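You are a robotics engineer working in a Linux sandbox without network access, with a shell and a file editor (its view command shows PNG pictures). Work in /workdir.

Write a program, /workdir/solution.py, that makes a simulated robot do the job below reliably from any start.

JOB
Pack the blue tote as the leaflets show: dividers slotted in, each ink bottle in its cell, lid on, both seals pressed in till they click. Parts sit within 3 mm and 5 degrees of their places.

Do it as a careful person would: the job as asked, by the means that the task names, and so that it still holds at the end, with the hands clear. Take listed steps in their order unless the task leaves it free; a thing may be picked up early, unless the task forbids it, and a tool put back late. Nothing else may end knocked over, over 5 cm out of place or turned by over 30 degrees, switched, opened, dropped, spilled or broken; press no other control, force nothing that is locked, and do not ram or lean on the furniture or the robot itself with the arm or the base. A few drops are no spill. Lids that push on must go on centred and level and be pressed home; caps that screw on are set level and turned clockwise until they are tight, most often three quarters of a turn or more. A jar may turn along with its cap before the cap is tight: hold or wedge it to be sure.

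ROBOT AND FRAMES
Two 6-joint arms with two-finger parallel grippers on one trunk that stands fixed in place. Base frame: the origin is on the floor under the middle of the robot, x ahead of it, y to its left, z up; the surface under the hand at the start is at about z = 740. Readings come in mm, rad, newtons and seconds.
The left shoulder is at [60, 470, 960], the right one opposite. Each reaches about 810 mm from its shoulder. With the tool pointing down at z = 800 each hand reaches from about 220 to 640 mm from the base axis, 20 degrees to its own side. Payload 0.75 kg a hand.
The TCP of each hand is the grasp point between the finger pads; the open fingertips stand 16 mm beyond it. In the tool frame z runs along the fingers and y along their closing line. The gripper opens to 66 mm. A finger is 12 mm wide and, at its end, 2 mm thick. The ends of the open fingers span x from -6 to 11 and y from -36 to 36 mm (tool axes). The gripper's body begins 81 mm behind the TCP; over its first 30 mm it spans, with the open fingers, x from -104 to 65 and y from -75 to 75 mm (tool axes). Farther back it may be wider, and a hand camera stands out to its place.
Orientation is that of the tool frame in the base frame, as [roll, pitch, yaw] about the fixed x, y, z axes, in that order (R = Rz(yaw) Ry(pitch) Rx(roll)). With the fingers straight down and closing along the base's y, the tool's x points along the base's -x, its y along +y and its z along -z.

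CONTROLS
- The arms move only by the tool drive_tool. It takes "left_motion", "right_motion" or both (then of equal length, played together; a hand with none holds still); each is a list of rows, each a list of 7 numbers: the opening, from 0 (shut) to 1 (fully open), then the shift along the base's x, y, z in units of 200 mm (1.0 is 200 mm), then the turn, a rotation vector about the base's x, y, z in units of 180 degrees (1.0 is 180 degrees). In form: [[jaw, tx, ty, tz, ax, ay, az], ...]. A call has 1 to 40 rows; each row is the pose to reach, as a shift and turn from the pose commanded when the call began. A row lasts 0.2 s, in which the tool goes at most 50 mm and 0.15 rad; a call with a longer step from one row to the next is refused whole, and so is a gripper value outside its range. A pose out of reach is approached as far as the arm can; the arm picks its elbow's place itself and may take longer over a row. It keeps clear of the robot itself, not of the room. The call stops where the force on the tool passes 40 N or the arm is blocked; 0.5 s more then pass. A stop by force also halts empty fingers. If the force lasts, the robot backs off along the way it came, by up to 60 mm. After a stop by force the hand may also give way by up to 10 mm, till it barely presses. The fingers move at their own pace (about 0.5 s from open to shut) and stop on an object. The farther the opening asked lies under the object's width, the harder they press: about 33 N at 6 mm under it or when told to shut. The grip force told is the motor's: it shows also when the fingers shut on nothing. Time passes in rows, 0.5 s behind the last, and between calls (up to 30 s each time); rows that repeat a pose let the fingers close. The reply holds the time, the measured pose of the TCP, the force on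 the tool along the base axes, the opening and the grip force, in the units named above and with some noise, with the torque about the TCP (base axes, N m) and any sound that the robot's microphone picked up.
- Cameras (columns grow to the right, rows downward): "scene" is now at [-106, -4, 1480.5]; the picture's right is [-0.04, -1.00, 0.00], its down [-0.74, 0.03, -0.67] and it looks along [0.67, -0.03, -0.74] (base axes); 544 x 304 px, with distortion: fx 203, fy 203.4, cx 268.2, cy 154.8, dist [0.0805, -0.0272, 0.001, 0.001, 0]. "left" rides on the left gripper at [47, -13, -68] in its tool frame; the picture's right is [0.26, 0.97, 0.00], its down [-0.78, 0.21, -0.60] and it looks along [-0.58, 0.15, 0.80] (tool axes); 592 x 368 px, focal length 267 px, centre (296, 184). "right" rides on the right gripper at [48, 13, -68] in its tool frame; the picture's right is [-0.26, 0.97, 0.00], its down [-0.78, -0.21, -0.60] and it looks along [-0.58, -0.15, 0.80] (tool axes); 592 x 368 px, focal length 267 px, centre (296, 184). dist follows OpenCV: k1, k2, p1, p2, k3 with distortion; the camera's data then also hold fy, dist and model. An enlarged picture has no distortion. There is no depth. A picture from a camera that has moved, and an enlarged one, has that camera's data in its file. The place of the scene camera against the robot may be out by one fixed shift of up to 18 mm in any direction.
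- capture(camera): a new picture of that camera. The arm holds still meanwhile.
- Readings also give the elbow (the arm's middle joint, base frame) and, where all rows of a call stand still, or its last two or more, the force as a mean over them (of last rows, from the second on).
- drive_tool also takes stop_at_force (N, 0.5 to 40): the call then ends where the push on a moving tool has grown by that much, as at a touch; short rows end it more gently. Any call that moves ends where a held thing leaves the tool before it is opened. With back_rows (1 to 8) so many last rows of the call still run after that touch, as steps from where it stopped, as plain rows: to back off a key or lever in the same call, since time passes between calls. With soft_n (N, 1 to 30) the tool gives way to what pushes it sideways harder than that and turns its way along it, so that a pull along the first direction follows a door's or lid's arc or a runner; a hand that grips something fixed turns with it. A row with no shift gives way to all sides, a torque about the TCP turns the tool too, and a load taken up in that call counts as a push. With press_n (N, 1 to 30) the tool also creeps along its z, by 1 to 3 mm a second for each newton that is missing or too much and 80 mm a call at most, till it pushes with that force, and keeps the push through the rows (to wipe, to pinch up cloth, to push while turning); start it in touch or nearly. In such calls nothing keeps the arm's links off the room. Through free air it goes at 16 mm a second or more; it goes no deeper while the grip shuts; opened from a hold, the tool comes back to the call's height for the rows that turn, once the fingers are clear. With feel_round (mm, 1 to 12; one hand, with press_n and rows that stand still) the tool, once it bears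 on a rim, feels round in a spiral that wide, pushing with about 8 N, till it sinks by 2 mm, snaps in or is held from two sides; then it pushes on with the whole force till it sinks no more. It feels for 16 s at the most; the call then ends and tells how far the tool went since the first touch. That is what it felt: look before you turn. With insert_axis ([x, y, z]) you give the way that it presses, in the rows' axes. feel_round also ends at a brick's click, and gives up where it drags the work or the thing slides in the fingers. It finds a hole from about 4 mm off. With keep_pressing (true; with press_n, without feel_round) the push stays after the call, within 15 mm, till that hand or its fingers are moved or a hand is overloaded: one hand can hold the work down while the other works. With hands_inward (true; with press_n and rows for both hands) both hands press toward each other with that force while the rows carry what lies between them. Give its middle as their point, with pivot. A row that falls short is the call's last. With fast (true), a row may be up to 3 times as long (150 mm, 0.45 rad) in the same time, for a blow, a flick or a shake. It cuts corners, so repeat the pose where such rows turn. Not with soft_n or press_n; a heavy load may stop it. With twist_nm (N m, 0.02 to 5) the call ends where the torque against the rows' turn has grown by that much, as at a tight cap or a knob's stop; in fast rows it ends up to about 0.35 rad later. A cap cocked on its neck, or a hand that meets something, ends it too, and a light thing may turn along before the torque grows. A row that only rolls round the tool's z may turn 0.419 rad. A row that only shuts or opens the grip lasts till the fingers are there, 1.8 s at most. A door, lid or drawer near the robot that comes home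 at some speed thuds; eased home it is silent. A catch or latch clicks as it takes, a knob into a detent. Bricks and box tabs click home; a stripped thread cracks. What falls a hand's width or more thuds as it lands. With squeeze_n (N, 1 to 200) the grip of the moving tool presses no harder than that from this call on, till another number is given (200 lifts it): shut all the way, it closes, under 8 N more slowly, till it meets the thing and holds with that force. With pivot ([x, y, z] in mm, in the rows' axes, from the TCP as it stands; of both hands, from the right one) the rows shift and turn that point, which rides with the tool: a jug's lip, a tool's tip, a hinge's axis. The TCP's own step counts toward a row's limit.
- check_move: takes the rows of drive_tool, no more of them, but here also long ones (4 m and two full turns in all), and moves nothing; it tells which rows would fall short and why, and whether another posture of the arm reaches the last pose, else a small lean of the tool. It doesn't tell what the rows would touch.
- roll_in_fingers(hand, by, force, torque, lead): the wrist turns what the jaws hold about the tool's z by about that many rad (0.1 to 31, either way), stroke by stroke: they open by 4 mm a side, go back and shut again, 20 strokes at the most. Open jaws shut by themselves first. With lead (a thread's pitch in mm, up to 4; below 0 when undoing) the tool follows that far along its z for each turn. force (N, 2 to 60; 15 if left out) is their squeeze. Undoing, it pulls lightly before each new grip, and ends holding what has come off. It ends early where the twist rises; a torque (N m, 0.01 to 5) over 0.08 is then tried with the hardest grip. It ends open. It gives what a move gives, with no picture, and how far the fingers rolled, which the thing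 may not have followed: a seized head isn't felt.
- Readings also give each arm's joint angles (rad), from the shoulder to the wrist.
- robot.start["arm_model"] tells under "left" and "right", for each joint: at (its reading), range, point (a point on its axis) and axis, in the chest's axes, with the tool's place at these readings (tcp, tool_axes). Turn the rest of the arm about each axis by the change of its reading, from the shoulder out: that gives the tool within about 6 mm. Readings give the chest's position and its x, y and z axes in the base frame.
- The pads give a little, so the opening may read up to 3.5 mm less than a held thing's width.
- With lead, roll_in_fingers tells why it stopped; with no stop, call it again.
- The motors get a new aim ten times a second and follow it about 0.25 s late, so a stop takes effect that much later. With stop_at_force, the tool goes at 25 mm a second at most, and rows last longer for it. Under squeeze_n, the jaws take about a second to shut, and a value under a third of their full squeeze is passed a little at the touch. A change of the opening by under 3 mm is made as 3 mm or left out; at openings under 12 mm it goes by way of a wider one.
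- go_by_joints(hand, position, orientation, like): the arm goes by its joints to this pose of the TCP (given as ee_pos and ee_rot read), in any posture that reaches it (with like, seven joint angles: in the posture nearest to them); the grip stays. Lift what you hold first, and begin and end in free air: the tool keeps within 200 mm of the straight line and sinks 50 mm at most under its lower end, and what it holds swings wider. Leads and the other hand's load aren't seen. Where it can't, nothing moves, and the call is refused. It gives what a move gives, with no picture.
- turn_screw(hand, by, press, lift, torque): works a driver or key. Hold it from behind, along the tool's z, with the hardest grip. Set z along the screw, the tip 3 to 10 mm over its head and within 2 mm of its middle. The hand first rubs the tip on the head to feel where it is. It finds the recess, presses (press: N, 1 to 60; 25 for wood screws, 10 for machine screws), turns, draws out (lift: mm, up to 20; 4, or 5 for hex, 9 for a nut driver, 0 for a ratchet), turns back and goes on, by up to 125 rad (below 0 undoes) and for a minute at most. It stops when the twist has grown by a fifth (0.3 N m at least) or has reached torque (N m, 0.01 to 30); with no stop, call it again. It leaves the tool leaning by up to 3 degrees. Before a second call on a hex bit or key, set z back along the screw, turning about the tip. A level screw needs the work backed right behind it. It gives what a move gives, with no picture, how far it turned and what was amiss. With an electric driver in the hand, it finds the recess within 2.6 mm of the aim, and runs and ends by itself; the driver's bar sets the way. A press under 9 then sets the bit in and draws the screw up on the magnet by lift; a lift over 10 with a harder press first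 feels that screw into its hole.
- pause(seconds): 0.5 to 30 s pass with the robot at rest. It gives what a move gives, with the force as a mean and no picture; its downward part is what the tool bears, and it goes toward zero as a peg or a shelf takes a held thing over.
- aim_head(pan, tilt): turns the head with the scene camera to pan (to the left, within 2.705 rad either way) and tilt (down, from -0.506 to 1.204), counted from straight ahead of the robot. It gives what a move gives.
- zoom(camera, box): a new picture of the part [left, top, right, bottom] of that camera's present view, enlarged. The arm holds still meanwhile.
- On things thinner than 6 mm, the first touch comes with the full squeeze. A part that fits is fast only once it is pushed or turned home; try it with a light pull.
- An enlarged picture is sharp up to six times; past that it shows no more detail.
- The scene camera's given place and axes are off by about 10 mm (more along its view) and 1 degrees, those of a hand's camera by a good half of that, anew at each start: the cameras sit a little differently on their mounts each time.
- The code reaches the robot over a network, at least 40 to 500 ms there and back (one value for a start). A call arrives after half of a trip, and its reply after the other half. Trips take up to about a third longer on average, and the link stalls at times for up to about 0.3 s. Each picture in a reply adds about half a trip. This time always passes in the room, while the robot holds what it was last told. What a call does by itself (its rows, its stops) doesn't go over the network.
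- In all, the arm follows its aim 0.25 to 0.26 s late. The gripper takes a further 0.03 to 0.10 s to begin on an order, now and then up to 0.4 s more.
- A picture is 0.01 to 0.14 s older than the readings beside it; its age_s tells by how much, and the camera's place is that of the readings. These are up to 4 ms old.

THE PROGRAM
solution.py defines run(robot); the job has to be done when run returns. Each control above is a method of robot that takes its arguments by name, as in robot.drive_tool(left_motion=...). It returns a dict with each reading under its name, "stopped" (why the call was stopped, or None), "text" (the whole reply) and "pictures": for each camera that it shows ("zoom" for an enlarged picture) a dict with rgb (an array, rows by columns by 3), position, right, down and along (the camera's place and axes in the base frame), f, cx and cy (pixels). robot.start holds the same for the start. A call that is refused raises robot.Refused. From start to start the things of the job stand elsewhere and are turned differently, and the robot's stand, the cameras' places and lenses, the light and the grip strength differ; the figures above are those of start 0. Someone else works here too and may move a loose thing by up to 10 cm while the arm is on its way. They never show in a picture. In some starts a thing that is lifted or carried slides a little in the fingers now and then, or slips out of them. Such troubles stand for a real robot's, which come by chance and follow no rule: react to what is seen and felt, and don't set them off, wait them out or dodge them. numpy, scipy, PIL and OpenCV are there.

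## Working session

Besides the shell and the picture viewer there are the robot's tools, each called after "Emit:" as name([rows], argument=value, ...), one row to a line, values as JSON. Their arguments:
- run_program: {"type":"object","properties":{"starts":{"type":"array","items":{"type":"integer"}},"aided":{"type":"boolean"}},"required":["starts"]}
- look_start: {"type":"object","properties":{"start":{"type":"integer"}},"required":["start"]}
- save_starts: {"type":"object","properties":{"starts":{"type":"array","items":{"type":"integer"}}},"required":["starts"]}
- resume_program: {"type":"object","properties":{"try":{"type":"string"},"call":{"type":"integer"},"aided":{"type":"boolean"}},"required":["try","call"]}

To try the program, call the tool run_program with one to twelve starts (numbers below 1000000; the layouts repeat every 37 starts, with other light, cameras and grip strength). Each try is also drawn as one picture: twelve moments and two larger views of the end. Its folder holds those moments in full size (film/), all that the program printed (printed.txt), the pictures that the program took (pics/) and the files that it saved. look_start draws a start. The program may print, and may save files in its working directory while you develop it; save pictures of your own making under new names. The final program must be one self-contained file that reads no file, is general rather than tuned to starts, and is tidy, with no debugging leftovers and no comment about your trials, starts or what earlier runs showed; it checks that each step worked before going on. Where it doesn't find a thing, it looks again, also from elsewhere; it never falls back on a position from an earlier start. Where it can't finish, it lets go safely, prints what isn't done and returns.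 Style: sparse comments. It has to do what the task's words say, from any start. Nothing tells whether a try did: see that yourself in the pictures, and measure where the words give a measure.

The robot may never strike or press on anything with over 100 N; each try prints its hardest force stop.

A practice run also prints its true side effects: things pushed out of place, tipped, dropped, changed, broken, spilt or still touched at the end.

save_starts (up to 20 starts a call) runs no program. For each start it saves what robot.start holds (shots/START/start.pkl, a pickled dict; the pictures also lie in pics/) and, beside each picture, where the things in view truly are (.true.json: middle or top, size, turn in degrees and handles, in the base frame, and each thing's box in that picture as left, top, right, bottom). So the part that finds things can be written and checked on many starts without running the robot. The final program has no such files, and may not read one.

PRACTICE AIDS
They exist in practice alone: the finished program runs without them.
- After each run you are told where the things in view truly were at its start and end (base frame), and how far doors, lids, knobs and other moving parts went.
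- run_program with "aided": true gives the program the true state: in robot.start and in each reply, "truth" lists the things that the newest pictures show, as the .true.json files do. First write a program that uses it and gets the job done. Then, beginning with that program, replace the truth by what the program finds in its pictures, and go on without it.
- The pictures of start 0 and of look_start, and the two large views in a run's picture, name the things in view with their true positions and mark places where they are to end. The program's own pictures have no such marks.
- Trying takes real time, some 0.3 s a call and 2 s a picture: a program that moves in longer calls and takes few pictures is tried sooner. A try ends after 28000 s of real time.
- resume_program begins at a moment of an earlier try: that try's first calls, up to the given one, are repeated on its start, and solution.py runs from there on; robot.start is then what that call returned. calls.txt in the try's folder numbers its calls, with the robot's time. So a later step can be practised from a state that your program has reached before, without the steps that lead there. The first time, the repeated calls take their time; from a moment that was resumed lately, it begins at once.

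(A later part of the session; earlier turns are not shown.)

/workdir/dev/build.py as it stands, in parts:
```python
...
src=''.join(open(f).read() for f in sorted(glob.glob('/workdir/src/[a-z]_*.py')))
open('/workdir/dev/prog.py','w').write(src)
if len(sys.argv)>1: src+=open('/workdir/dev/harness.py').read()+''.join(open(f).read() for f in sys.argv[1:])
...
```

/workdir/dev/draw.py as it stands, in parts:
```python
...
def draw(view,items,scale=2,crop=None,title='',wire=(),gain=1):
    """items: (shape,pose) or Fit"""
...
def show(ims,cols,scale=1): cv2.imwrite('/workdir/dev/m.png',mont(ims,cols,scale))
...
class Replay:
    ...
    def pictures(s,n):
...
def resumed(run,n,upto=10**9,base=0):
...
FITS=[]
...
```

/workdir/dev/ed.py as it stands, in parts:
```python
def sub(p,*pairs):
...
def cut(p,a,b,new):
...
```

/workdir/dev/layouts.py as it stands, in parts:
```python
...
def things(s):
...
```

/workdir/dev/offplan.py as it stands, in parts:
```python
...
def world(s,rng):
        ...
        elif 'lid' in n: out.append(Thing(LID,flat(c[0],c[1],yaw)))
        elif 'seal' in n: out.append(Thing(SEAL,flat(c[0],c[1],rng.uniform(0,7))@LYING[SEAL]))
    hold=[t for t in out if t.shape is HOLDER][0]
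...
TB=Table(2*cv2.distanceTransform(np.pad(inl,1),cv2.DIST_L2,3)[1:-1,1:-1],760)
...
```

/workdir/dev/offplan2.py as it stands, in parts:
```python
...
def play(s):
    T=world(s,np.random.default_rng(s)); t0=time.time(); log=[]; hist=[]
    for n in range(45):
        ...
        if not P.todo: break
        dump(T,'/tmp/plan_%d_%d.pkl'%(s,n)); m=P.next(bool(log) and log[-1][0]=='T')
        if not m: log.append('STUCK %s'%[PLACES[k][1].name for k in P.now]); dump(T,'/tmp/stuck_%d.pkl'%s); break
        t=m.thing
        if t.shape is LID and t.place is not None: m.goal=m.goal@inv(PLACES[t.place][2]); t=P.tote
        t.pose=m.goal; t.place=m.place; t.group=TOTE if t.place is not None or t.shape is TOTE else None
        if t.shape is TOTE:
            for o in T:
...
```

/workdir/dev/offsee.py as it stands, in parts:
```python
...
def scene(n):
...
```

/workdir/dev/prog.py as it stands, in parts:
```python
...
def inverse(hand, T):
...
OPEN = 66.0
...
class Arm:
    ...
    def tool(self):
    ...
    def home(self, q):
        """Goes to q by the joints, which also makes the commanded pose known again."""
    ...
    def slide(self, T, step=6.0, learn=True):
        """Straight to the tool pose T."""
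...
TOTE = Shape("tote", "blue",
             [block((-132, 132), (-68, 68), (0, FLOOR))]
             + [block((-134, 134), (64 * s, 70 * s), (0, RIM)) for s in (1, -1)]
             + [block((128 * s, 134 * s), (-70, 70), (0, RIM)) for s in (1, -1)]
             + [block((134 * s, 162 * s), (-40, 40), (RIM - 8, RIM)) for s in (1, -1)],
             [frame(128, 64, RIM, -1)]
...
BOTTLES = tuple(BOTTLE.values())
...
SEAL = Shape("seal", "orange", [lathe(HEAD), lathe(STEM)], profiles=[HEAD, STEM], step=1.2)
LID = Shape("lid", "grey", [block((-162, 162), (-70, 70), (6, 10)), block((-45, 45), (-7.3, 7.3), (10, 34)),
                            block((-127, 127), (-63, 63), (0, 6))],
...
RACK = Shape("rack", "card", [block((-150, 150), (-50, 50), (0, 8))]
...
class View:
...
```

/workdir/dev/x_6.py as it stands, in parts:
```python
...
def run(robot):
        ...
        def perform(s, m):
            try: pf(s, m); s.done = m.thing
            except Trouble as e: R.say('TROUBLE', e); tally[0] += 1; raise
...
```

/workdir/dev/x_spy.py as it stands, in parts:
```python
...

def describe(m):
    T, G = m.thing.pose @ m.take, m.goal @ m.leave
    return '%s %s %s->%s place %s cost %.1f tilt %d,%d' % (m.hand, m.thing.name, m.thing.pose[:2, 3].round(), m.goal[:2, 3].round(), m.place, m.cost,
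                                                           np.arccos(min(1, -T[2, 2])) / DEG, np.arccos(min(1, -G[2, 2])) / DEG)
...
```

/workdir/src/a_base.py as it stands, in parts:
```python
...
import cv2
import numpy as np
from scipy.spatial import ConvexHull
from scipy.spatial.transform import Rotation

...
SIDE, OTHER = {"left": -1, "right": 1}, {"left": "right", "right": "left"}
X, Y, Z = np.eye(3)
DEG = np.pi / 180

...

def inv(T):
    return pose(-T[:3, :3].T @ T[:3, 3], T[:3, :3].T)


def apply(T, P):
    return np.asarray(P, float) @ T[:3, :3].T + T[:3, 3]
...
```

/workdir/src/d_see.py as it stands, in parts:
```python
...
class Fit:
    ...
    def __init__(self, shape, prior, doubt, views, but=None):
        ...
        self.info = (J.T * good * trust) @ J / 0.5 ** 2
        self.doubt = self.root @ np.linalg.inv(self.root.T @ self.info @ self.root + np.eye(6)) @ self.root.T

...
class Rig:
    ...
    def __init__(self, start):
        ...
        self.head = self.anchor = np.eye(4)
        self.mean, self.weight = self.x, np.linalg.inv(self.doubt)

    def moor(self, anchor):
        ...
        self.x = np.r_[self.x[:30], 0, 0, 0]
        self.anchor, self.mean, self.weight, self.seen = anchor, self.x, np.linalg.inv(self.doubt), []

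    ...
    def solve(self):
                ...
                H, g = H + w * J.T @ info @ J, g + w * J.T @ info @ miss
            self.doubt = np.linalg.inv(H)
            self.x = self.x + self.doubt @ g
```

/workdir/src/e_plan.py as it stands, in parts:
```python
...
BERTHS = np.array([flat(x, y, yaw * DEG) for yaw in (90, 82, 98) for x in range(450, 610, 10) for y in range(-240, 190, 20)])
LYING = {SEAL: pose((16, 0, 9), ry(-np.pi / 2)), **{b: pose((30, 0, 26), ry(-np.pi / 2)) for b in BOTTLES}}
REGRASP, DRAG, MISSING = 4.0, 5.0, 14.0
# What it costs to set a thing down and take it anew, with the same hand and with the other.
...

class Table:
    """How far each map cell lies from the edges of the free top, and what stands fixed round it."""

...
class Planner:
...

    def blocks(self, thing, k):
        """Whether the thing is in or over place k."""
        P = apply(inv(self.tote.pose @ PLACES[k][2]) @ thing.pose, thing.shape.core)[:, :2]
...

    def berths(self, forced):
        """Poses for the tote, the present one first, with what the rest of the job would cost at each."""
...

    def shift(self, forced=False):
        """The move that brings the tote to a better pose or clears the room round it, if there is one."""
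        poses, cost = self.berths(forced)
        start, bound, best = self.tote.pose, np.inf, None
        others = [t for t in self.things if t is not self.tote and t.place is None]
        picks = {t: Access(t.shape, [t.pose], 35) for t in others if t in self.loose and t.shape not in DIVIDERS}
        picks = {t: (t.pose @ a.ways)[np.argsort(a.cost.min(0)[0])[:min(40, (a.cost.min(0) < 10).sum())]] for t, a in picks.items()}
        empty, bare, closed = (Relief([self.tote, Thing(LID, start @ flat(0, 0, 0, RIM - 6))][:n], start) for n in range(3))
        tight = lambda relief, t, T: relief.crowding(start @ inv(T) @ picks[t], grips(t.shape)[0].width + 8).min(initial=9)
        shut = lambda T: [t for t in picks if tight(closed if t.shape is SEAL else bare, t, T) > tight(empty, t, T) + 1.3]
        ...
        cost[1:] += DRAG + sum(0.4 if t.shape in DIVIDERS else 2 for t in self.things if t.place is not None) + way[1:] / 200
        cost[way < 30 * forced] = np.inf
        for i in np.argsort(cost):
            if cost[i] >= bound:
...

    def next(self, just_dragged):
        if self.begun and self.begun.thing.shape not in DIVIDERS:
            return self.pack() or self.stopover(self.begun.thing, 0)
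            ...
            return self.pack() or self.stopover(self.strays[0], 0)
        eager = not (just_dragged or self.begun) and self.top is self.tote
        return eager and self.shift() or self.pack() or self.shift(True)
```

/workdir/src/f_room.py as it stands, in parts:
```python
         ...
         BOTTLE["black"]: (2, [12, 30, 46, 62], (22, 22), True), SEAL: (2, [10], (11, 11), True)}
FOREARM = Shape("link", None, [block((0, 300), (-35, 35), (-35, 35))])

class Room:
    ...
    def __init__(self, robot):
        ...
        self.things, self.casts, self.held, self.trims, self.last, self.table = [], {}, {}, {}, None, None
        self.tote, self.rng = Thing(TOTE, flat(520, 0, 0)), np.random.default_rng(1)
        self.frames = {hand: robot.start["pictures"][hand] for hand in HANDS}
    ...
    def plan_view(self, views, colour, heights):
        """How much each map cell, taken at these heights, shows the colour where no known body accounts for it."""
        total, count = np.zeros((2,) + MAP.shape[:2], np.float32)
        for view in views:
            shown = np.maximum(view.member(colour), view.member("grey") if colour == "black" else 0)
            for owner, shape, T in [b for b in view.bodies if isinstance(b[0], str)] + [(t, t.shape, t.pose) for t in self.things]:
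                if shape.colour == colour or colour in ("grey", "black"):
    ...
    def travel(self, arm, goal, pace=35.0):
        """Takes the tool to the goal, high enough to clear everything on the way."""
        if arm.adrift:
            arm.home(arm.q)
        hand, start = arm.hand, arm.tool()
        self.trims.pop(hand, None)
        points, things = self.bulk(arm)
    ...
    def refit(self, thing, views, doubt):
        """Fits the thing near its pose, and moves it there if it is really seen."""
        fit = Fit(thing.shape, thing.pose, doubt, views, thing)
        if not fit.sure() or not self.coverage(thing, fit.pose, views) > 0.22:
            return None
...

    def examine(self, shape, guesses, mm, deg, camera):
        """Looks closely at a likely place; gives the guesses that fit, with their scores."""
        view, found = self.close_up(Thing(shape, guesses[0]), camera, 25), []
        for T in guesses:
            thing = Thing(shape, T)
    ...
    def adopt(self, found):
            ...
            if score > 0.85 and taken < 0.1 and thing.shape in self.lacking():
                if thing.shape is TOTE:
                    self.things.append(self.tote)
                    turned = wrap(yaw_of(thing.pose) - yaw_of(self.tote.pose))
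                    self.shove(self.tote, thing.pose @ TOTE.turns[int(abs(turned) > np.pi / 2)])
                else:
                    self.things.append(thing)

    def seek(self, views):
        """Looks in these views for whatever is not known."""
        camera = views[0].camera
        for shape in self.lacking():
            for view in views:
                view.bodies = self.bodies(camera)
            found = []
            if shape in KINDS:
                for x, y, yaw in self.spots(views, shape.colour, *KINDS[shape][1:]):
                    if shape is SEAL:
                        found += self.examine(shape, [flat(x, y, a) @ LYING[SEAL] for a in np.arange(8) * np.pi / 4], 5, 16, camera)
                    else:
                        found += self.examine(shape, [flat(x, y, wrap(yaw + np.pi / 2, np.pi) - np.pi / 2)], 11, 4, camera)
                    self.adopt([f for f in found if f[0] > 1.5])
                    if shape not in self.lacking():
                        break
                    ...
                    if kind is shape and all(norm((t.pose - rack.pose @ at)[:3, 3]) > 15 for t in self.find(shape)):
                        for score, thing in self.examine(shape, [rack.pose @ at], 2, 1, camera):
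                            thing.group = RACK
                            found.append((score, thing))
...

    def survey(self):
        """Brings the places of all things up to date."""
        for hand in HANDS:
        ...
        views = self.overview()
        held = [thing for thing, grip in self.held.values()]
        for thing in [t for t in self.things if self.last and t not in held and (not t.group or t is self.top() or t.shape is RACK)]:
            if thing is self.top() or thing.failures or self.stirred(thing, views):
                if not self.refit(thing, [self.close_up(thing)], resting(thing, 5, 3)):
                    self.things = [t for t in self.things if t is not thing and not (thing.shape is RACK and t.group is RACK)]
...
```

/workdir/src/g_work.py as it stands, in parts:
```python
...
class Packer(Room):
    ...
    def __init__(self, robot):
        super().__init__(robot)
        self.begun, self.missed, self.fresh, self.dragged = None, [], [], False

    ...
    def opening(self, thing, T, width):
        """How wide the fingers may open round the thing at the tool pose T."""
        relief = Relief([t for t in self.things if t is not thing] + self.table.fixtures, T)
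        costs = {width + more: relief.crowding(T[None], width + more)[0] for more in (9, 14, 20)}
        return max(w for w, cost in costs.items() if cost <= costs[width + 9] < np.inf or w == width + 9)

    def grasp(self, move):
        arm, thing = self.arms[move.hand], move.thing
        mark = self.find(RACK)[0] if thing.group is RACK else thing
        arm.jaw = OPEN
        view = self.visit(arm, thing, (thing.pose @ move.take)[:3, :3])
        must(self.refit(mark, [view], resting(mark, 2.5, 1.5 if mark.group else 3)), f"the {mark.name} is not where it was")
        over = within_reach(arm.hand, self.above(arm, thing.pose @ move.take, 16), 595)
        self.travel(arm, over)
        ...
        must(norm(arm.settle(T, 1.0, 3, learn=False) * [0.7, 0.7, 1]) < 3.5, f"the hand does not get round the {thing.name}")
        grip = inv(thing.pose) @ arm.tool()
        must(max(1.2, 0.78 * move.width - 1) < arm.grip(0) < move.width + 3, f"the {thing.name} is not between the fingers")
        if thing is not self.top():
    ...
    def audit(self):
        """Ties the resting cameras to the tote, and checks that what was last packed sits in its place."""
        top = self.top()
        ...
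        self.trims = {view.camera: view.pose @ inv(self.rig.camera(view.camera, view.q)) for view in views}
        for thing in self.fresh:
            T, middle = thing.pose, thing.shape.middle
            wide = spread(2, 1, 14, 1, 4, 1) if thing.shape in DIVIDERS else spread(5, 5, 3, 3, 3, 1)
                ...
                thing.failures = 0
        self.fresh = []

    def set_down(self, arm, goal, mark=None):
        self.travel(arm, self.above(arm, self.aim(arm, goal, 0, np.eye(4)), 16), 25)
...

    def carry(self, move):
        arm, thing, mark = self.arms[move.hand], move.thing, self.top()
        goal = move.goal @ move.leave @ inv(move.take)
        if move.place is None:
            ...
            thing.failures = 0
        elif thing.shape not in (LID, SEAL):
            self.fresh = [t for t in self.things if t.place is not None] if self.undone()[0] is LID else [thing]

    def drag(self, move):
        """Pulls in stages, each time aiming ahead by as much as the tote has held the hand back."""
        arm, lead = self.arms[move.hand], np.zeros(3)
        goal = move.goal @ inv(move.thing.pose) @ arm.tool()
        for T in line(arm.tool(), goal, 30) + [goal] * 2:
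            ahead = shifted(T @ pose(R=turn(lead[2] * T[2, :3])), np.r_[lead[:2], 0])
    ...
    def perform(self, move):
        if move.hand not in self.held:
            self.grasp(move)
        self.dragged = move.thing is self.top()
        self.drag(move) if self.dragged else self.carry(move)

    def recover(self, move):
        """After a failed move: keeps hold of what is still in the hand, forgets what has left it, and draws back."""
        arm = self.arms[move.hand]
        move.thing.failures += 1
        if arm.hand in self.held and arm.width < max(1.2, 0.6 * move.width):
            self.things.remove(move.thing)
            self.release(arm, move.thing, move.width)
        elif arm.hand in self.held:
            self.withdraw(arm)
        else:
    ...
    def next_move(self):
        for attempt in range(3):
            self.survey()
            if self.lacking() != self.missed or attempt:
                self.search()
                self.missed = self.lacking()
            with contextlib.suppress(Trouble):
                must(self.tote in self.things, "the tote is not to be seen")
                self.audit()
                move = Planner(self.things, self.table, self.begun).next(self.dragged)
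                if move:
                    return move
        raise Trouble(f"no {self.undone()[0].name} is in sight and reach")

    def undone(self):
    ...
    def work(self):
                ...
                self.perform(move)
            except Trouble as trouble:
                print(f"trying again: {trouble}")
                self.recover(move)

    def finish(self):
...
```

```bash
cd /workdir; cat dev/ed.py; cat > dev/t.py <<'E'
import sys; sys.path.insert(0,'/workdir/dev')
from ed import *
sub('src/a_base.py',('''def inv(T):
    return pose(-T[:3, :3].T @ T[:3, 3], T[:3, :3].T)


''',''),('''X, Y, Z = np.eye(3)
''','''X, Y, Z = np.eye(3)
'''),('''import numpy as np
''','''import numpy as np
from numpy.linalg import inv
'''))
sub('src/d_see.py',('np.linalg.inv(self.root.T','inv(self.root.T'),('self.x, np.linalg.inv(self.doubt)\n','self.x, inv(self.doubt)\n'),
    ('np.linalg.inv(self.doubt), []','inv(self.doubt), []'),('np.linalg.inv(H)','inv(H)'))
sub('src/e_plan.py',
('''LYING = {SEAL: pose((16, 0, 9), ry(-np.pi / 2)), **{b: pose((30, 0, 26), ry(-np.pi / 2)) for b in BOTTLES}}
''','''LYING = {SEAL: pose((22, 0, 9), ry(-np.pi / 2)), **{b: pose((30, 0, 26), ry(-np.pi / 2)) for b in BOTTLES}}
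'''),
('''class Table:
''','''class Push:
    """One hand comes down beside a thing with shut fingers, at the tool pose take in its frame, and shoves it by step."""

    def __init__(self, thing, hand, T, step):
        self.thing, self.hand, self.take, self.step, self.width = thing, hand, inv(thing.pose) @ T, step, 0


class Table:
'''),
('''    def blocks(self, thing, k):
''','''    def rake(self, seal):
        """The push that brings a hemmed-in seal to where it can be gripped."""
        others, everything = self.relief(seal.pose, [seal]), self.relief(seal.pose, [])
        draws = self.rng.uniform((0, -0.8, 0, 11, -3, -4, 20), (2 * np.pi, 0.8, 0.3, 34, 3, 2, 80), (4000, 7))
        T = np.array([flat(0, 0, way, 0) @ pose((-back, side, up), ry(-lean) @ leaning(np.pi / 2, tilt, k % 2 * np.pi))
                      for k, (way, tilt, lean, back, side, up, far) in enumerate(draws)])
        T = shifted(T, apply(seal.pose, 24 * Z)) @ pose((-3, 0, -15.5))
        strains = np.array([strain(hand, T) for hand in HANDS])
        cost = strains.min(0) + everything.crowding(T, 0) + np.abs(draws[:, 3:]) @ [0.05, 0.2, 0, 0.02]
        for i in np.argsort(cost)[:np.sum(cost < 8)]:
            way, back, far, h = rz(draws[i, 0])[:, 0], draws[i, 3], draws[i, 6], strains[:, i].argmin()
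            track, sweep = (np.array([shifted(P, s * way) for s in np.linspace(0, length, 14)])
                            for P, length in ((seal.pose, far), (T[i], far + back - 9)))
            if others.rise(track, SEAL.core, 1).max() < 0 and (others.crowding(sweep, 0) + strain(HANDS[h], sweep)).max() < 5:
                if self.table.margin(track[-1, :3, 3]) > 40 and Access(SEAL, track[-1:], 35).crowd(others).cost.min() < 2:
                    return Push(seal, HANDS[h], T[i], (far + back - 9) * way)
        return None

    def blocks(self, thing, k):
'''),
('''    def berths(self, forced):''','''    def berths(self, forced):'''),
('''    def shift(self, forced=False):
        """The move that brings the tote to a better pose or clears the room round it, if there is one."""
''','''    def picks(self, thing):
        """The best tool poses for taking the thing, and their costs, if only the rack and the holder stood near."""
        access = Access(thing.shape, [thing.pose], 35)
        access.crowd(self.relief(thing.pose, [t for t in self.things if t.shape not in (RACK, HOLDER)]), most=10)
        cost = access.cost.min(0)[0]
        best = np.argsort(cost)[:min(40, np.sum(cost < np.inf))]
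        return (thing.pose @ access.ways)[best], cost[best] / 3

    def shift(self, barren=()):
        """The move that brings the tote to a better pose or clears the room round it; barren are poses to be left."""
        forced = len(barren) > 0
'''),
('''        picks = {t: Access(t.shape, [t.pose], 35) for t in others if t in self.loose and t.shape not in DIVIDERS}
        picks = {t: (t.pose @ a.ways)[np.argsort(a.cost.min(0)[0])[:min(40, (a.cost.min(0) < 10).sum())]] for t, a in picks.items()}
''','''        picks = {t: self.picks(t) for t in others if t in self.loose and t.shape not in DIVIDERS}
'''),
('''relief.crowding(start @ inv(T) @ picks[t], grips(t.shape)[0].width + 8).min(initial=9)''',
 '''(relief.crowding(start @ inv(T) @ picks[t][0], grips(t.shape)[0].width + 8) + picks[t][1]).min(initial=9)'''),
('''        cost[way < 30 * forced] = np.inf
''','''        for T in barren:
            cost[np.linalg.norm(poses[:, :2, 3] - T[:2, 3], axis=1) < 30 * len(barren)] = np.inf
'''),
('''    def next(self, just_dragged):
''','''    def next(self, left):
        """left are the poses that the tote has been dragged from since something was last packed."""
'''),
('''        eager = not (just_dragged or self.begun) and self.top is self.tote
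        return eager and self.shift() or self.pack() or self.shift(True)''',
'''        hemmed = [t for t in self.loose if t.shape is SEAL and not self.begun and (t.failures > 2 or self.source(t).table().min() == np.inf)]
        eager = not (left or self.begun) and self.top is self.tote
        return next(filter(None, map(self.rake, hemmed)), None) or eager and self.shift() or self.pack() or self.shift(left + [self.tote.pose])'''))
sub('src/f_room.py',
('''FOREARM = ''','''REVERSED = pose((0, 0, 48), rx(np.pi))
FOREARM = '''),
('''        total, count = np.zeros((2,) + MAP.shape[:2], np.float32)
''','''        total, count = np.zeros((2,) + MAP.shape[:2], np.float32)
        known = [(t, t.shape, t.pose) for t in self.things if t.group is not TOTE or colour != self.top().shape.colour]
'''),
('''[b for b in view.bodies if isinstance(b[0], str)] + [(t, t.shape, t.pose) for t in self.things]:''','''[b for b in view.bodies if isinstance(b[0], str)] + known:'''),
('''        if arm.adrift:
            arm.home(arm.q)
''','''        if arm.adrift:
            with contextlib.suppress(self.robot.Refused):
                arm.home(arm.q)
'''),
('''        """Fits the thing near its pose, and moves it there if it is really seen."""
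        fit = Fit(thing.shape, thing.pose, doubt, views, thing)
''','''        """Fits the thing near its pose, a seal either way round, and moves it there if it is really seen."""
        guesses = [thing.pose] + [thing.pose @ REVERSED] * (thing.shape is SEAL)
        fit = max((Fit(thing.shape, T, doubt, views, thing) for T in guesses), key=lambda f: 2 * f.count - f.expected)
'''),
('''                if thing.shape is TOTE:
                    self.things.append(self.tote)
                    turned = wrap(yaw_of(thing.pose) - yaw_of(self.tote.pose))
                    self.shove(self.tote, thing.pose @ TOTE.turns[int(abs(turned) > np.pi / 2)])
                else:
                    self.things.append(thing)
''','''                self.things.append(thing)

    def identify(self, shape, x, y, yaw, camera):
        """The poses in which the shape fits at this spot, standing or lying on whatever is there."""
        T = flat(x, y, wrap(yaw + np.pi / 2, np.pi) - np.pi / 2)
        ground = Relief(self.things, T).rise(np.array([shifted(T, 8 * d) for d in (X, -X, Y, -Y)]), [(0, 0, 0)], 1).min() - 1
        T, found = shifted(T, ground * (ground < 25) * Z), []
        standing = T @ pose((0, 0, -16)) @ REVERSED if shape is SEAL else T
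        view = self.close_up(Thing(shape, standing), camera, 25)
        if shape is not SEAL:
            found += self.examine(shape, [T], view, 11, 4)
        if shape in BOTTLES and not (found and found[0][0] > 1.5):
            found += self.examine(shape, T @ shape.turns[::2] @ LYING[shape], view, 11, 12)
        if shape is SEAL:
            found += self.examine(shape, [*(T @ shape.turns[:12:2] @ LYING[shape]), standing], view, 5, 12)
        return found
'''),
('''    def examine(self, shape, guesses, mm, deg, camera):
        """Looks closely at a likely place; gives the guesses that fit, with their scores."""
        view, found = self.close_up(Thing(shape, guesses[0]), camera, 25), []
''','''    def examine(self, shape, guesses, view, mm, deg):
        """The guesses that fit, with their scores."""
        found = []
'''),
('''                for x, y, yaw in self.spots(views, shape.colour, *KINDS[shape][1:]):
                    if shape is SEAL:
                        found += self.examine(shape, [flat(x, y, a) @ LYING[SEAL] for a in np.arange(8) * np.pi / 4], 5, 16, camera)
                    else:
                        found += self.examine(shape, [flat(x, y, wrap(yaw + np.pi / 2, np.pi) - np.pi / 2)], 11, 4, camera)
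''','''                for spot in self.spots(views, shape.colour, *KINDS[shape][1:]):
                    found += self.identify(shape, *spot, camera)
'''),
('''                        for score, thing in self.examine(shape, [rack.pose @ at], 2, 1, camera):
''','''                        view = self.close_up(Thing(shape, rack.pose @ at), camera, 25)
                        for score, thing in self.examine(shape, [rack.pose @ at], view, 2, 1):
'''),
('''    def survey(self):
''','''    def track_tote(self, views):
        """Finds the tote, open or closed, also where it has been moved to with all that is in it."""
        top = self.top()
        before = top.pose
        if self.refit(top, [self.close_up(top)], resting(top, 5, 3)):
            return
        heights, half = KINDS[top.shape][1:3]
        for x, y, yaw in self.spots(views, top.shape.colour, np.add(heights, before[2, 3] - TABLE), half):
            self.shove(top, flat(x, y, yaw_of(before) + wrap(yaw - yaw_of(before), np.pi), before[2, 3]))
            if all(self.refit(top, [self.close_up(top, margin=2 * mm)], resting(top, mm, 4)) for mm in (12, 5)):
                return
        self.shove(top, before)
        raise Trouble("the tote is not to be seen")

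    def survey(self):
'''),
('''        held = [thing for thing, grip in self.held.values()]
        for thing in [t for t in self.things if self.last and t not in held and (not t.group or t is self.top() or t.shape is RACK)]:
            if thing is self.top() or thing.failures or self.stirred(thing, views):
''','''        self.track_tote(views)
        held = [thing for thing, grip in self.held.values()]
        for thing in [t for t in self.things if t not in held and (not t.group or t.shape is RACK)]:
            if thing.failures or self.stirred(thing, views):
'''))
sub('src/g_work.py',
('self.begun, self.missed, self.fresh, self.dragged = None, [], [], False','self.begun, self.missed, self.fresh, self.left = None, [], None, []'),
('''        relief = Relief([t for t in self.things if t is not thing] + self.table.fixtures, T)
''','''        if not width:
            return 0
        relief = Relief([t for t in self.things if t is not thing] + self.table.fixtures, T)
'''),
('''    def grasp(self, move):
        arm, thing = self.arms[move.hand], move.thing
        mark = self.find(RACK)[0] if thing.group is RACK else thing
        arm.jaw = OPEN
        view = self.visit(arm, thing, (thing.pose @ move.take)[:3, :3])
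        must(self.refit(mark, [view], resting(mark, 2.5, 1.5 if mark.group else 3)), f"the {mark.name} is not where it was")
''','''    def approach(self, arm, move):
        """Looks at the thing from close by, and brings the fingers down to it."""
        thing, planned = move.thing, move.thing.pose
        mark = self.find(RACK)[0] if thing.group is RACK else thing
        arm.jaw = OPEN
        view = self.visit(arm, thing, (thing.pose @ move.take)[:3, :3])
        must(self.refit(mark, [view], resting(mark, 2.5, 1.5 if mark.group else 3)), f"the {mark.name} is not where it was")
        must(norm(gap(planned, thing.pose)[3:]) < 20 * DEG, f"the {thing.name} lies another way round")
'''),
('''        grip = inv(thing.pose) @ arm.tool()
        must(max(1.2''','''
    def rake(self, arm, move):
        self.approach(arm, move)
        self.things.remove(move.thing)
        arm.slide(shifted(move.thing.pose @ move.take, move.step), 4, learn=False)
        self.withdraw(arm)

    def grasp(self, arm, move):
        thing = move.thing
        self.approach(arm, move)
        grip = inv(thing.pose) @ arm.tool()
        must(max(1.2'''),
('''and checks that what was last packed sits in its place."""''','''and checks the part last packed; before the lid, all of them."""'''),
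('''        for thing in self.fresh:
''','''        for thing in [t for t in self.things if t.place is not None and top is self.tote and (t is self.fresh or self.undone()[0] is LID)]:
'''),
('''        self.fresh = []

''','''        self.fresh = None

'''),
('''    def carry(self, move):
        arm, thing, mark = self.arms[move.hand], move.thing, self.top()
''','''    def carry(self, arm, move):
        thing, mark = move.thing, self.top()
'''),
('''        elif thing.shape not in (LID, SEAL):
            self.fresh = [t for t in self.things if t.place is not None] if self.undone()[0] is LID else [thing]
''','''        else:
            self.fresh, self.left = thing, []
'''),
('''    def drag(self, move):''','''    def drag(self, arm, move):'''),
('''        arm, lead = self.arms[move.hand], np.zeros(3)
        goal = move.goal @ inv(move.thing.pose) @ arm.tool()
''','''        self.left.append(self.tote.pose)
        goal, lead = move.goal @ inv(move.thing.pose) @ arm.tool(), np.zeros(3)
'''),
('''        if move.hand not in self.held:
            self.grasp(move)
        self.dragged = move.thing is self.top()
        self.drag(move) if self.dragged else self.carry(move)
''','''        arm = self.arms[move.hand]
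        if isinstance(move, Push):
            return self.rake(arm, move)
        if arm.hand not in self.held:
            self.grasp(arm, move)
        return self.drag(arm, move) if move.thing is self.top() else self.carry(arm, move)
'''),
('''            self.survey()
            if self.lacking() != self.missed or attempt:
                self.search()
                self.missed = self.lacking()
            with contextlib.suppress(Trouble):
                must(self.tote in self.things, "the tote is not to be seen")
                self.audit()
                move = Planner(self.things, self.table, self.begun).next(self.dragged)
''','''            with contextlib.suppress(Trouble):
                self.survey()
                if self.lacking() != self.missed or attempt:
                    self.search()
                    self.missed = self.lacking()
                self.audit()
                move = Planner(self.things, self.table, self.begun).next(self.left)
'''),
('''            except Trouble as trouble:
                print(f"trying again: {trouble}")
                self.recover(move)
''','''            except (Trouble, self.robot.Refused) as trouble:
                print(f"trying again: {trouble}")
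                with contextlib.suppress(Trouble):
                    self.recover(move)
'''))
E
python dev/t.py; python dev/build.py dev/x_common.py dev/x_spy.py dev/x_6.py; python dev/names.py
```

```text
def sub(p,*pairs):
    p='/workdir/'+p; s=open(p).read()
    for a,b in pairs:
        assert s.count(a)>=1,(p,a); s=s.replace(a,b)
    open(p,'w').write(s)
def cut(p,a,b,new):
    p='/workdir/'+p; s=open(p).read(); i=s.index(a); j=s.index(b,i) if b else len(s); open(p,'w').write(s[:i]+new+s[j:])
undefined set()
unused ['compare', 'persistent_id', 'copyreg', 'cube', 'rc', 'persistent_load']
```

```bash
cd /workdir; cat > dev/t.py <<'E'
import sys; sys.path.insert(0,'/workdir/dev')
from ed import *
sub('src/f_room.py',('''        guesses = [thing.pose] + [thing.pose @ REVERSED] * (thing.shape is SEAL)
        fit = max((Fit(thing.shape, T, doubt, views, thing) for T in guesses), key=lambda f: 2 * f.count - f.expected)
''','''        fit = Fit(thing.shape, thing.pose, doubt, views, thing)
        if thing.shape is SEAL:
            other = Fit(SEAL, fit.pose @ REVERSED, doubt, views, thing)
            fit = other if 2 * other.count - other.expected > 2 * fit.count - fit.expected + 8 else fit
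'''))
sub('dev/x_spy.py',('''def describe(m):
''','''def describe(m):
    if isinstance(m, Push): return '%s PUSH %s %s by %s' % (m.hand, m.thing.name, m.thing.pose[:2, 3].round(), m.step.round())
'''))
sub('dev/x_6.py',('try: pf(s, m); s.done = m.thing','try: pf(s, m); s.done = m.thing'))
sub('dev/offplan.py',('flat(c[0],c[1],rng.uniform(0,7))@LYING[SEAL]','flat(c[0],c[1],yaw+np.pi)@pose((-6,0,0))@LYING[SEAL]'))
sub('dev/offplan2.py',("m=P.next(bool(log) and log[-1][0]=='T')","m=P.next(left)"),('log=[]; hist=[]','log=[]; left=[]'),
("        t=m.thing\n","        t=m.thing\n        if isinstance(m,Push): t.pose=shifted(t.pose,m.step*(1-5/norm(m.step))); log.append('PUSH'); continue\n        left=left+[P.tote.pose] if t is P.top else [] if m.place is not None else left\n"))
E
python dev/t.py; python dev/build.py dev/x_common.py dev/x_spy.py dev/x_6.py; cat dev/offsee.py | head -50
```

```text
import sys,time,glob; sys.path.insert(0,'/workdir/dev')
from draw import *
exec(open('/workdir/dev/x_common.py').read())
class Fake:
    def __init__(s,n):
        s.rig,s.frames,s.casts,s.q,s.tiles,s.truth,s.start=pickle.load(open(f'/workdir/runs/020_start{n}/mosaic.pkl','rb')); s.n=0
        s.whole=s.frames['scene']
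    def zoom(s,camera,box):
        s.n+=1; w=s.whole; K=np.array([[w['f'],0,w['cx']],[0,w['f'],w['cy']],[0,0,1]])
        c=cv2.undistortPoints(np.array([[[(box[0]+box[2])/2,(box[1]+box[3])/2]]]),K,np.array(w['dist'],float))[0,0]
        f=w['f']*544/(box[2]-box[0]); centre=np.array([272,153.5])-c*f
        if f<650:
            t=min(s.tiles[:2],key=lambda t:norm(t['c']/t['f']-centre/f))
            if abs(t['f']-f)<60 and norm(t['c']-centre)<50: return {'pictures':{'zoom':dict(w,rgb=t['rgb'],f=t['f'],cx=t['c'][0],cy=t['c'][1])}}
        n=(np.stack(np.meshgrid(np.arange(544)+.5,np.arange(307)+.5),-1)-centre)/f
        out=np.zeros((307,544,3),np.float32); ref=None
        for i,t in enumerate(s.tiles):
            uv=n*t['f']+t['c']; ok=((uv>2)&(uv<[542,305])).all(-1)
            if ok.any():
                im=lookup(t['rgb'].astype(np.float32),uv); both=ok&(out.sum(2)>0)
                if both.sum()>50: im*=out[both].mean(0)/im[both].mean(0)
                out[ok]=im[ok]
        return {'pictures':{'zoom':dict(w,rgb=np.clip(out,0,255),f=f,cx=centre[0],cy=centre[1])}}
def scene(n):
    F=Fake(n); room=Room(F); room.rig,room.frames,room.casts=F.rig,F.frames,F.casts
    for h,a in room.arms.items(): a.q=F.q[h]
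    room.rest=lambda h:None
    room.tote=Thing(TOTE,room.rig.tote()); room.things=[room.tote]
    return F,room
STARTS=[87,102,104,84,89,108,83,85,74,94]
if __name__=='__main__':
    ims=[]
    for n in eval(sys.argv[1]):
        F,room=scene(n); t0=time.time(); room.survey()
        errs=compare(room,F).split(']'); import re
        print(n,'lacking',[s.name for s in room.lacking()],'zooms',F.n,'far',room.table.fixtures[1].shape.corners[:,0].min(),'holder',[t.pose[:2,3].round() for t in room.things if t.shape is HOLDER],'near',MAP_X[(room.table.inland[:,380]>0).argmax()],MAP_Y[np.flatnonzero(room.table.inland[120]>0)[[0,-1]]],'%.0fs'%(time.time()-t0),[e.strip()+']' for e in errs if e and max(abs(int(v)) for v in re.findall(r'-?\d+',e))>5])
        ims+=[draw(v,[(t.shape,t.pose,t) for t in room.things],1.4,title=str(n),gain=1.3) for v in room.overview()]
    show(ims[:8],2)
```

```bash
cd /workdir; cat > dev/t.py <<'E'
import sys; sys.path.insert(0,'/workdir/dev')
from offsee import *
import re
for n in eval(sys.argv[1]):
    F,room=scene(n); t0=time.time(); room.measure_table(room.overview()); true=room.tote.pose
    room.tote.pose=shifted(true,(30,-80,0))@flat(0,0,0.3,0)
    room.survey()
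    errs=compare(room,F).split(']')
    seals=[round(wrap(np.arctan2(t.pose[1,2],t.pose[0,2])/DEG-true_of(F,t)['yaw'],360)) for t in room.find(SEAL) if true_of(F,t)]
    print(n,'lacking',[s.name for s in room.lacking()],'zooms',F.n,'%.0fs'%(time.time()-t0),'tote',gap(true,room.tote.pose)[[0,1,5]].round(2),'seals',seals,'tilted',[t.name for t in room.things if t.shape is not SEAL and t.pose[2,2]<.9],[e.strip()+']' for e in errs if e and max(abs(int(v)) for v in re.findall(r'-?\d+',e))>6],flush=True)
E
python dev/t.py "STARTS[:5]" > /tmp/a.txt 2>&1 & python dev/t.py "STARTS[5:]" > /tmp/b.txt 2>&1; wait; cat /tmp/a.txt /tmp/b.txt
```

```text
87 lacking ['seal'] zooms 25 28s tote [0.14 0.19 0.  ] seals [] tilted [] []
102 lacking ['seal', 'short divider'] zooms 25 30s tote [ 0.02  0.04 -0.  ] seals [] tilted [] []
104 lacking [] zooms 25 31s tote [-0.01  0.14 -0.  ] seals [] tilted [] []
84 lacking [] zooms 25 26s tote [ 0.06 -0.02  0.  ] seals [] tilted [] []
89 lacking ['seal'] zooms 27 43s tote [0.14 0.27 0.  ] seals [] tilted ['black bottle'] []
108 lacking [] zooms 25 35s tote [ 0.06 -0.08 -0.  ] seals [] tilted ['black bottle'] []
83 lacking ['short divider'] zooms 25 31s tote [0.02 0.07 0.  ] seals [] tilted [] []
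85 lacking ['long divider', 'short divider'] zooms 25 35s tote [0.13 0.19 0.  ] seals [] tilted [] []
74 lacking ['lid', 'short divider'] zooms 36 67s tote [-0.09 -0.16 -0.  ] seals [] tilted ['yellow bottle'] []
94 lacking ['short divider'] zooms 25 26s tote [-0.03 -0.01 -0.  ] seals [] tilted [] []
```

```bash
cd /workdir; cat > dev/t.py <<'E'
import sys; sys.path.insert(0,'/workdir/dev')
from offsee import *
ims=[]
for n in eval(sys.argv[1]):
    F,room=scene(n); room.measure_table(room.overview())
    ex=room.examine
    def examine(shape,guesses,view,mm,deg):
        r=ex(shape,guesses,view,mm,deg)
        if shape in BOTTLES and (len(guesses)>1 or not r or r[0][0]<1.5):
            print(n,shape.name,len(guesses),guesses[0][:2,3].round(),sorted([round(float(s),2) for s,t in r])[::-1][:3])
            if r and len(guesses)>1:
                t=max(r,key=lambda f:f[0])[1]; ims.append(draw(view,[(shape,t.pose,t)],0.8,title=str(n),gain=1.3))
        return r
    room.examine=examine; room.lacking0=room.lacking; room.lacking=lambda:[s for s in room.lacking0() if s not in (SEAL,LONG,SHORT)]
    room.survey()
    print(n,[(t.name,t.pose[:3,3].round()) for t in room.things if t.pose[2,2]<.9],[(o['name'][:5],o['centre'][:2]) for o in F.truth if 'black' in o['name'] or 'yell' in o['name']])
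show(ims[:8],4)
E
python dev/t.py "[89,108,74]"
```

```text
89 black bottle 1 [ 662. -128.] [1.46]
89 black bottle 12 [ 632. -128.] [1.46, 1.43]
89 black bottle 1 [ 628. -118.] []
89 black bottle 12 [ 598. -118.] []
89 black bottle 1 [ 696. -140.] []
89 black bottle 12 [ 666. -140.] [1.14]
89 black bottle 1 [346.  86.] []
89 black bottle 12 [316.  86.] []
89 [] []
108 black bottle 1 [730. -62.] []
108 black bottle 12 [700. -62.] [1.58]
108 [('black bottle', array([735., -65., 766.]))] []
74 green bottle 1 [380. 314.] [1.26]
74 green bottle 12 [350. 314.] []
74 green bottle 1 [580. 122.] [1.04]
74 green bottle 12 [550. 122.] [0.95, 0.95]
74 green bottle 1 [358. 286.] []
74 green bottle 12 [328. 286.] []
74 green bottle 1 [408. 336.] []
74 green bottle 12 [378. 336.] []
74 yellow bottle 1 [284. 252.] []
74 yellow bottle 12 [254. 252.] []
74 yellow bottle 1 [648. 164.] [1.05]
74 yellow bottle 12 [618. 164.] []
74 yellow bottle 1 [716. 184.] []
74 yellow bottle 12 [686. 184.] []
74 yellow bottle 1 [310. 276.] []
74 yellow bottle 12 [280. 276.] [0.93]
74 red bottle 1 [378. 180.] [1.41]
74 red bottle 12 [348. 180.] []
74 red bottle 1 [456. 114.] []
74 red bottle 12 [426. 114.] []
74 red bottle 1 [354. 154.] []
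74 red bottle 12 [324. 154.] []
74 [('yellow bottle', array([297., 255., 766.]))] []
```

View /workdir/dev/m.png

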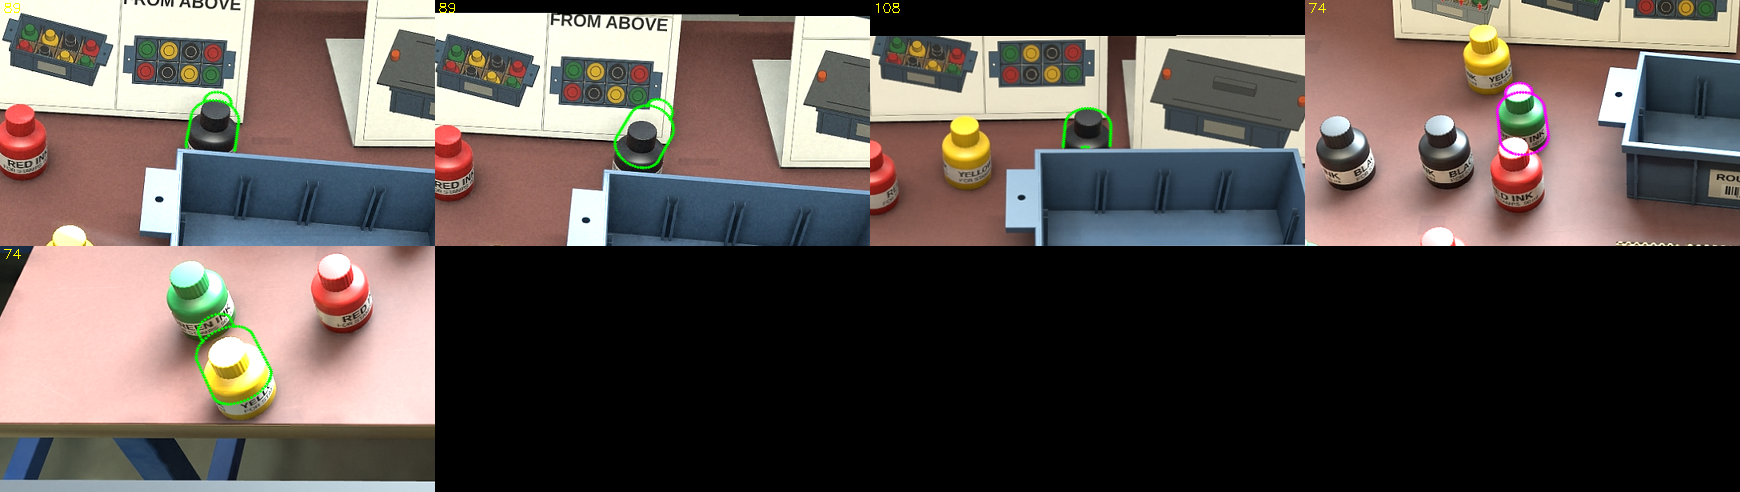

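```bash
cd /workdir; cat > dev/t.py <<'E'
import sys; sys.path.insert(0,'/workdir/dev')
from ed import *
cut('src/f_room.py','        T, found = shifted(T, ground','    def seek(','''        T = shifted(T, ground * (ground < 25) * Z)
        view = self.close_up(Thing(shape, T @ LYING[SEAL] if shape is SEAL else T), camera, 25)
        if shape is SEAL:
            usual, toppled, mm, deg = T @ shape.turns[:12:2] @ LYING[SEAL], [T @ pose(-16 * Z) @ REVERSED], 5, 12
        else:
            usual, toppled, mm, deg = [T], T @ shape.turns[::2] @ LYING[shape] if shape in BOTTLES else [], 11, 4
        found = self.examine(shape, usual, view, mm, deg)
        if shape in self.fallen:
            found += [(score - 0.15, thing) for score, thing in self.examine(shape, toppled, view, mm, 12)]
        return found

''')
sub('src/f_room.py',('self.tote, self.rng = Thing(TOTE, flat(520, 0, 0)), np.random.default_rng(1)','self.tote, self.fallen, self.rng = Thing(TOTE, flat(520, 0, 0)), set(), np.random.default_rng(1)'))
sub('src/g_work.py',('''            self.things.remove(move.thing)
            self.release(arm, move.thing, move.width)
''','''            self.things.remove(move.thing)
            self.fallen.add(move.thing.shape)
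            self.release(arm, move.thing, move.width)
'''))
E
python dev/t.py; python dev/build.py dev/x_common.py dev/x_spy.py dev/x_6.py
cat > dev/t.py <<'E'
import sys; sys.path.insert(0,'/workdir/dev')
from draw import *
from offplan2 import top
# 149: the seal's direction from the recorded pictures
R,room=resumed('028_start149',1067); room.fallen=set()
seal=[t for t in room.find(SEAL) if t.place is None][0]; before=seal.pose
for n in range(1068,1082):
    for k,p in R.pictures(n).items():
        if k=='zoom':
            v=View(p,'x'); cam='scene' if v.pose[2,3]>1400 else 'hand'
            if cam=='scene': v.pose=room.rig.camera('scene',None)
            else:
                q=inverse('right',v.pose@inv(room.rig.mount['right']))
                if q is None: continue
                v.pose=room.rig.camera('right',q)
            if v.inside(v.project(apply(before,[0,0,16]))) and v.f/norm(v.pose[:3,3]-before[:3,3])>1.2:
                seal.pose=before; f=room.refit(seal,[v],resting(seal,2.5,3)); print(n,cam,f and round(f.share,2),(gap(before,seal.pose)[3:]/DEG).round(),[(x.count,x.expected) for x in FITS[-2:]])
# 179: rake
R,room=resumed('028_start179',1092)
for n in (43,93,303,961,1092):
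    R,room=resumed('028_start179',n if n>43 else 93); t0=time.time(); P=Planner(room.things,room.table)
    s=[t for t in room.find(SEAL) if t.place is None and t.pose[1,3]>-230][0]
    m=P.rake(s); T=m and s.pose@m.take
    print(n,P.source(s).table().min(),m and (m.hand,m.step.round(),apply(T,[3,0,15.5]).round(),T[:3,2].round(2)),round(time.time()-t0,1))
E
sed -i 's/^from draw import \*/from draw import *; import time/' dev/t.py; python dev/t.py
```

```text
1075 hand 0.91 [-179.   -0.    0.] [(68, 86), (95, 104)]
1078 scene None [ 0. -0. -0.] [(0, 92), (0, 100)]
43 inf ('right', array([-87.,   3.,   0.]), array([ 437., -182.,  746.]), array([-0.01, -0.2 , -0.98])) 0.4
93 inf ('right', array([-87.,   3.,   0.]), array([ 437., -182.,  746.]), array([-0.01, -0.2 , -0.98])) 0.2
303 inf ('right', array([60.,  9.,  0.]), array([ 385., -182.,  750.]), array([ 0.26, -0.25, -0.93])) 0.2
961 inf ('right', array([38., 15.,  0.]), array([ 384., -185.,  748.]), array([ 0.36, -0.41, -0.84])) 0.2
1092 inf ('right', array([60.,  9.,  0.]), array([ 385., -182.,  750.]), array([ 0.26, -0.25, -0.93])) 0.2
```

```bash
cd /workdir; export OMP_NUM_THREADS=1; (timeout 1500 python dev/offplan2.py "range(0,37,2)" > /tmp/a.txt 2>&1 &) ; timeout 570 python dev/offplan2.py "range(1,37,2)" > /tmp/b.txt 2>&1; cat /tmp/a.txt /tmp/b.txt | sort -n | sed -E 's/[LR](lo|sh|gr|ye|bl|re)[0-3] //g' | cut -c1-220
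```

```text
0 20 Lbl~ Lgr~ Lre~ T(510,80,82) Rli4 Rse1 Rse~ Lse1 12s
1 22 Rse~ T(540,-160,90) Lye~ T(520,-20,90) Lgr~ Lre~ Rli1 Rse1 Rse~ Lse2 17s
2 19 T(530,80,82) T(529,59,82) Rli~ Rli4 Lse1 Rse~ Rse1 5s
3 17 T(459,80,82) Rli2 Rse3 Rse^ Lse1 3s
4 21 Rse~ T(569,-220,90) Lgr~ Rse~ T(520,40,82) Rli5 Rse1 Rse^ Lse1 12s
5 17 T(490,39,90) Rli2 Rse1 Rse^ Lse1 4s
6 18 T(460,20,90) Lye~ Rli1 Rse2 Rse^ Lse1 4s
7 16 Rli5 Lse1 Rse~ Rse1 3s
8 18 T(510,0,90) Lre~ Rli2 Rse1 Rse^ Lse1 5s
9 17 T(589,-239,82) T(480,-20,97) Rli1 Rse1 Rse3 6s
10 22 Lye~ Lgr~ Lre~ T(510,80,82) Rli4 Rse3 T(490,-20,97) T(500,-100,97) T(510,-200,97) STUCK ['seal'] 18s
11 26 PUSH Rse~ T(550,-219,98) Rgr4 Lye~ Lbl~ Lbl~ Lre~ Lgr~ Lre~ Lye~ Rli0 Rse1 Rse~ Rse1 14s
12 17 Lgr~ T(500,60,90) Rli4 Rse1 Lse3 3s
13 20 Lre~ Lre~ T(489,-20,98) Lre~ Lgr~ Rli1 Rse1 Rse2 6s
14 18 Lbl~ T(490,40,82) Rli1 Rse1 Rse^ Lse2 8s
15 19 Lye~ Lgr~ T(470,59,82) Rli1 Rse1 Rse^ Lse1 4s
16 20 PUSH T(490,-20,90) Lre~ Lgr~ Rli1 Rse1 Rse~ Rse2 14s
17 18 T(530,140,82) T(520,80,82) Rli5 Rse1 Rse^ Lse1 6s
18 18 Lbl~ T(460,80,82) Rli2 Rse3 Rse^ Lse1 7s
19 17 T(490,39,90) Rli5 Rse1 Rse^ Lse1 7s
20 17 T(510,60,82) Rli3 Rse1 Rse^ Lse1 13s
21 17 T(469,100,82) Rli3 Rse1 Rse^ Lse1 6s
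22 17 T(460,19,98) Rli1 Rse1 Rse~ Rse2 7s
23 17 T(470,100,90) Rli4 Rse1 Rse^ Lse1 5s
24 21 T(560,-180,98) Lgr~ Lye~ T(530,60,82) Rli~ Rli4 Rse1 Rse~ Lse1 16s
25 21 Rse~ T(540,-180,90) T(540,20,90) Lye4 Lgr~ Lre~ Rli3 Rse1 Rse~ Lse1 14s
26 22 T(550,-180,90) Rsh4 T(540,-40,90) Lye~ Rye5 Lbl~ Rbl5 T(550,180,90) T(540,-120,90) Rli1 Rse2 Rse~ Lse1 27s
27 20 T(520,120,82) T(510,60,90) Rse~ T(500,-20,90) Rli1 Rse1 Rse~ Lse2 8s
29 18 T(500,40,90) Lbl5 Lgr~ Rli2 Rse2 Rse^ Lse1 7s
31 20 T(550,-180,90) Rsh4 T(550,20,90) Lgr~ Lre~ Rli5 Rse1 Rse~ Lse1 16s
33 19 T(540,-80,98) Rse~ T(500,39,82) Rli2 Rse1 Rse^ Lse1 15s
35 17 Rsh5 T(500,60,90) Rli3 Lse1 Rse~ Rse1 7s
```

```bash
cd /workdir; sleep 30; tail -5 /tmp/a.txt | sed -E 's/[LR](lo|sh|gr|ye|bl|re)[0-3] //g'; cat > dev/t.py <<'E'
import sys; sys.path.insert(0,'/workdir/dev')
from draw import *
from offplan2 import top,TB
from layouts import things
print([(t['name'][:9],t['centre'][:2],t['yaw']) for t in things(10) if 'seal' in t['name']])
ims=[top(load('/tmp/plan_10_%d.pkl'%n),str(n)) for n in (0,14,18,21)]
show(ims,2)
T=load('/tmp/plan_10_18.pkl'); P=Planner(T,TB)
s=[t for t in P.loose][0]; print(s.pose[:3,3],P.source(s).table().min(2), [ (k,placing(k,P.tote.pose[None]).min(2)) for k in P.now])
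print(np.round(P.source(s).table()[0],1)); print([(round(np.degrees(np.arccos(-g.pose[2,2]))),g.final) for g in grips(SEAL)])
E
python dev/t.py
```

```text
24 21 T(560,-180,98) Lgr~ Lye~ T(530,60,82) Rli~ Rli4 Rse1 Rse~ Lse1 16s
26 22 T(550,-180,90) Rsh4 T(540,-40,90) Lye~ Rye5 Lbl~ Rbl5 T(550,180,90) T(540,-120,90) Rli1 Rse2 Rse~ Lse1 27s
28 21 Lye~ Lbl~ Lgr~ Lye~ Lre~ Rli0 Rse2 Rse~ Lse1 13s
30 21 PUSH T(530,-220,82) Lre~ Rse~ T(480,59,90) Rli2 Rse1 Rse^ Lse2 12s
32 18 T(460,80,90) Lgr~ Rli2 Rse2 Rse^ Lse1 7s
[('orange se', [629.0, -392.0], -82.0), ('orange se', [673.0, -141.0], 84.0)]
[ 671.33 -156.91  749.  ] [[inf inf]] [(13, array([[0.45,  inf]]))]
[[inf inf inf inf inf inf inf inf inf inf inf inf inf inf inf inf inf inf inf inf inf inf inf inf inf inf inf inf inf inf inf inf]
 [inf inf inf inf inf inf inf inf inf inf inf inf inf inf inf inf inf inf inf inf inf inf inf inf inf inf inf inf inf inf inf inf]]
[(35, True), (35, True), (40, True), (40, True), (45, True), (45, True), (52, True), (52, True), (60, True), (60, True), (75, True), (75, True), (90, True), (90, True), (105, False), (105, False), (120, False), (120, False), (135, False), (135, False), (145, False), (145, False), (90, False), (90, False), (44, False), (44, False), (55, False), (55, False), (125, False), (125, False), (136, False), (136, False)]
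```

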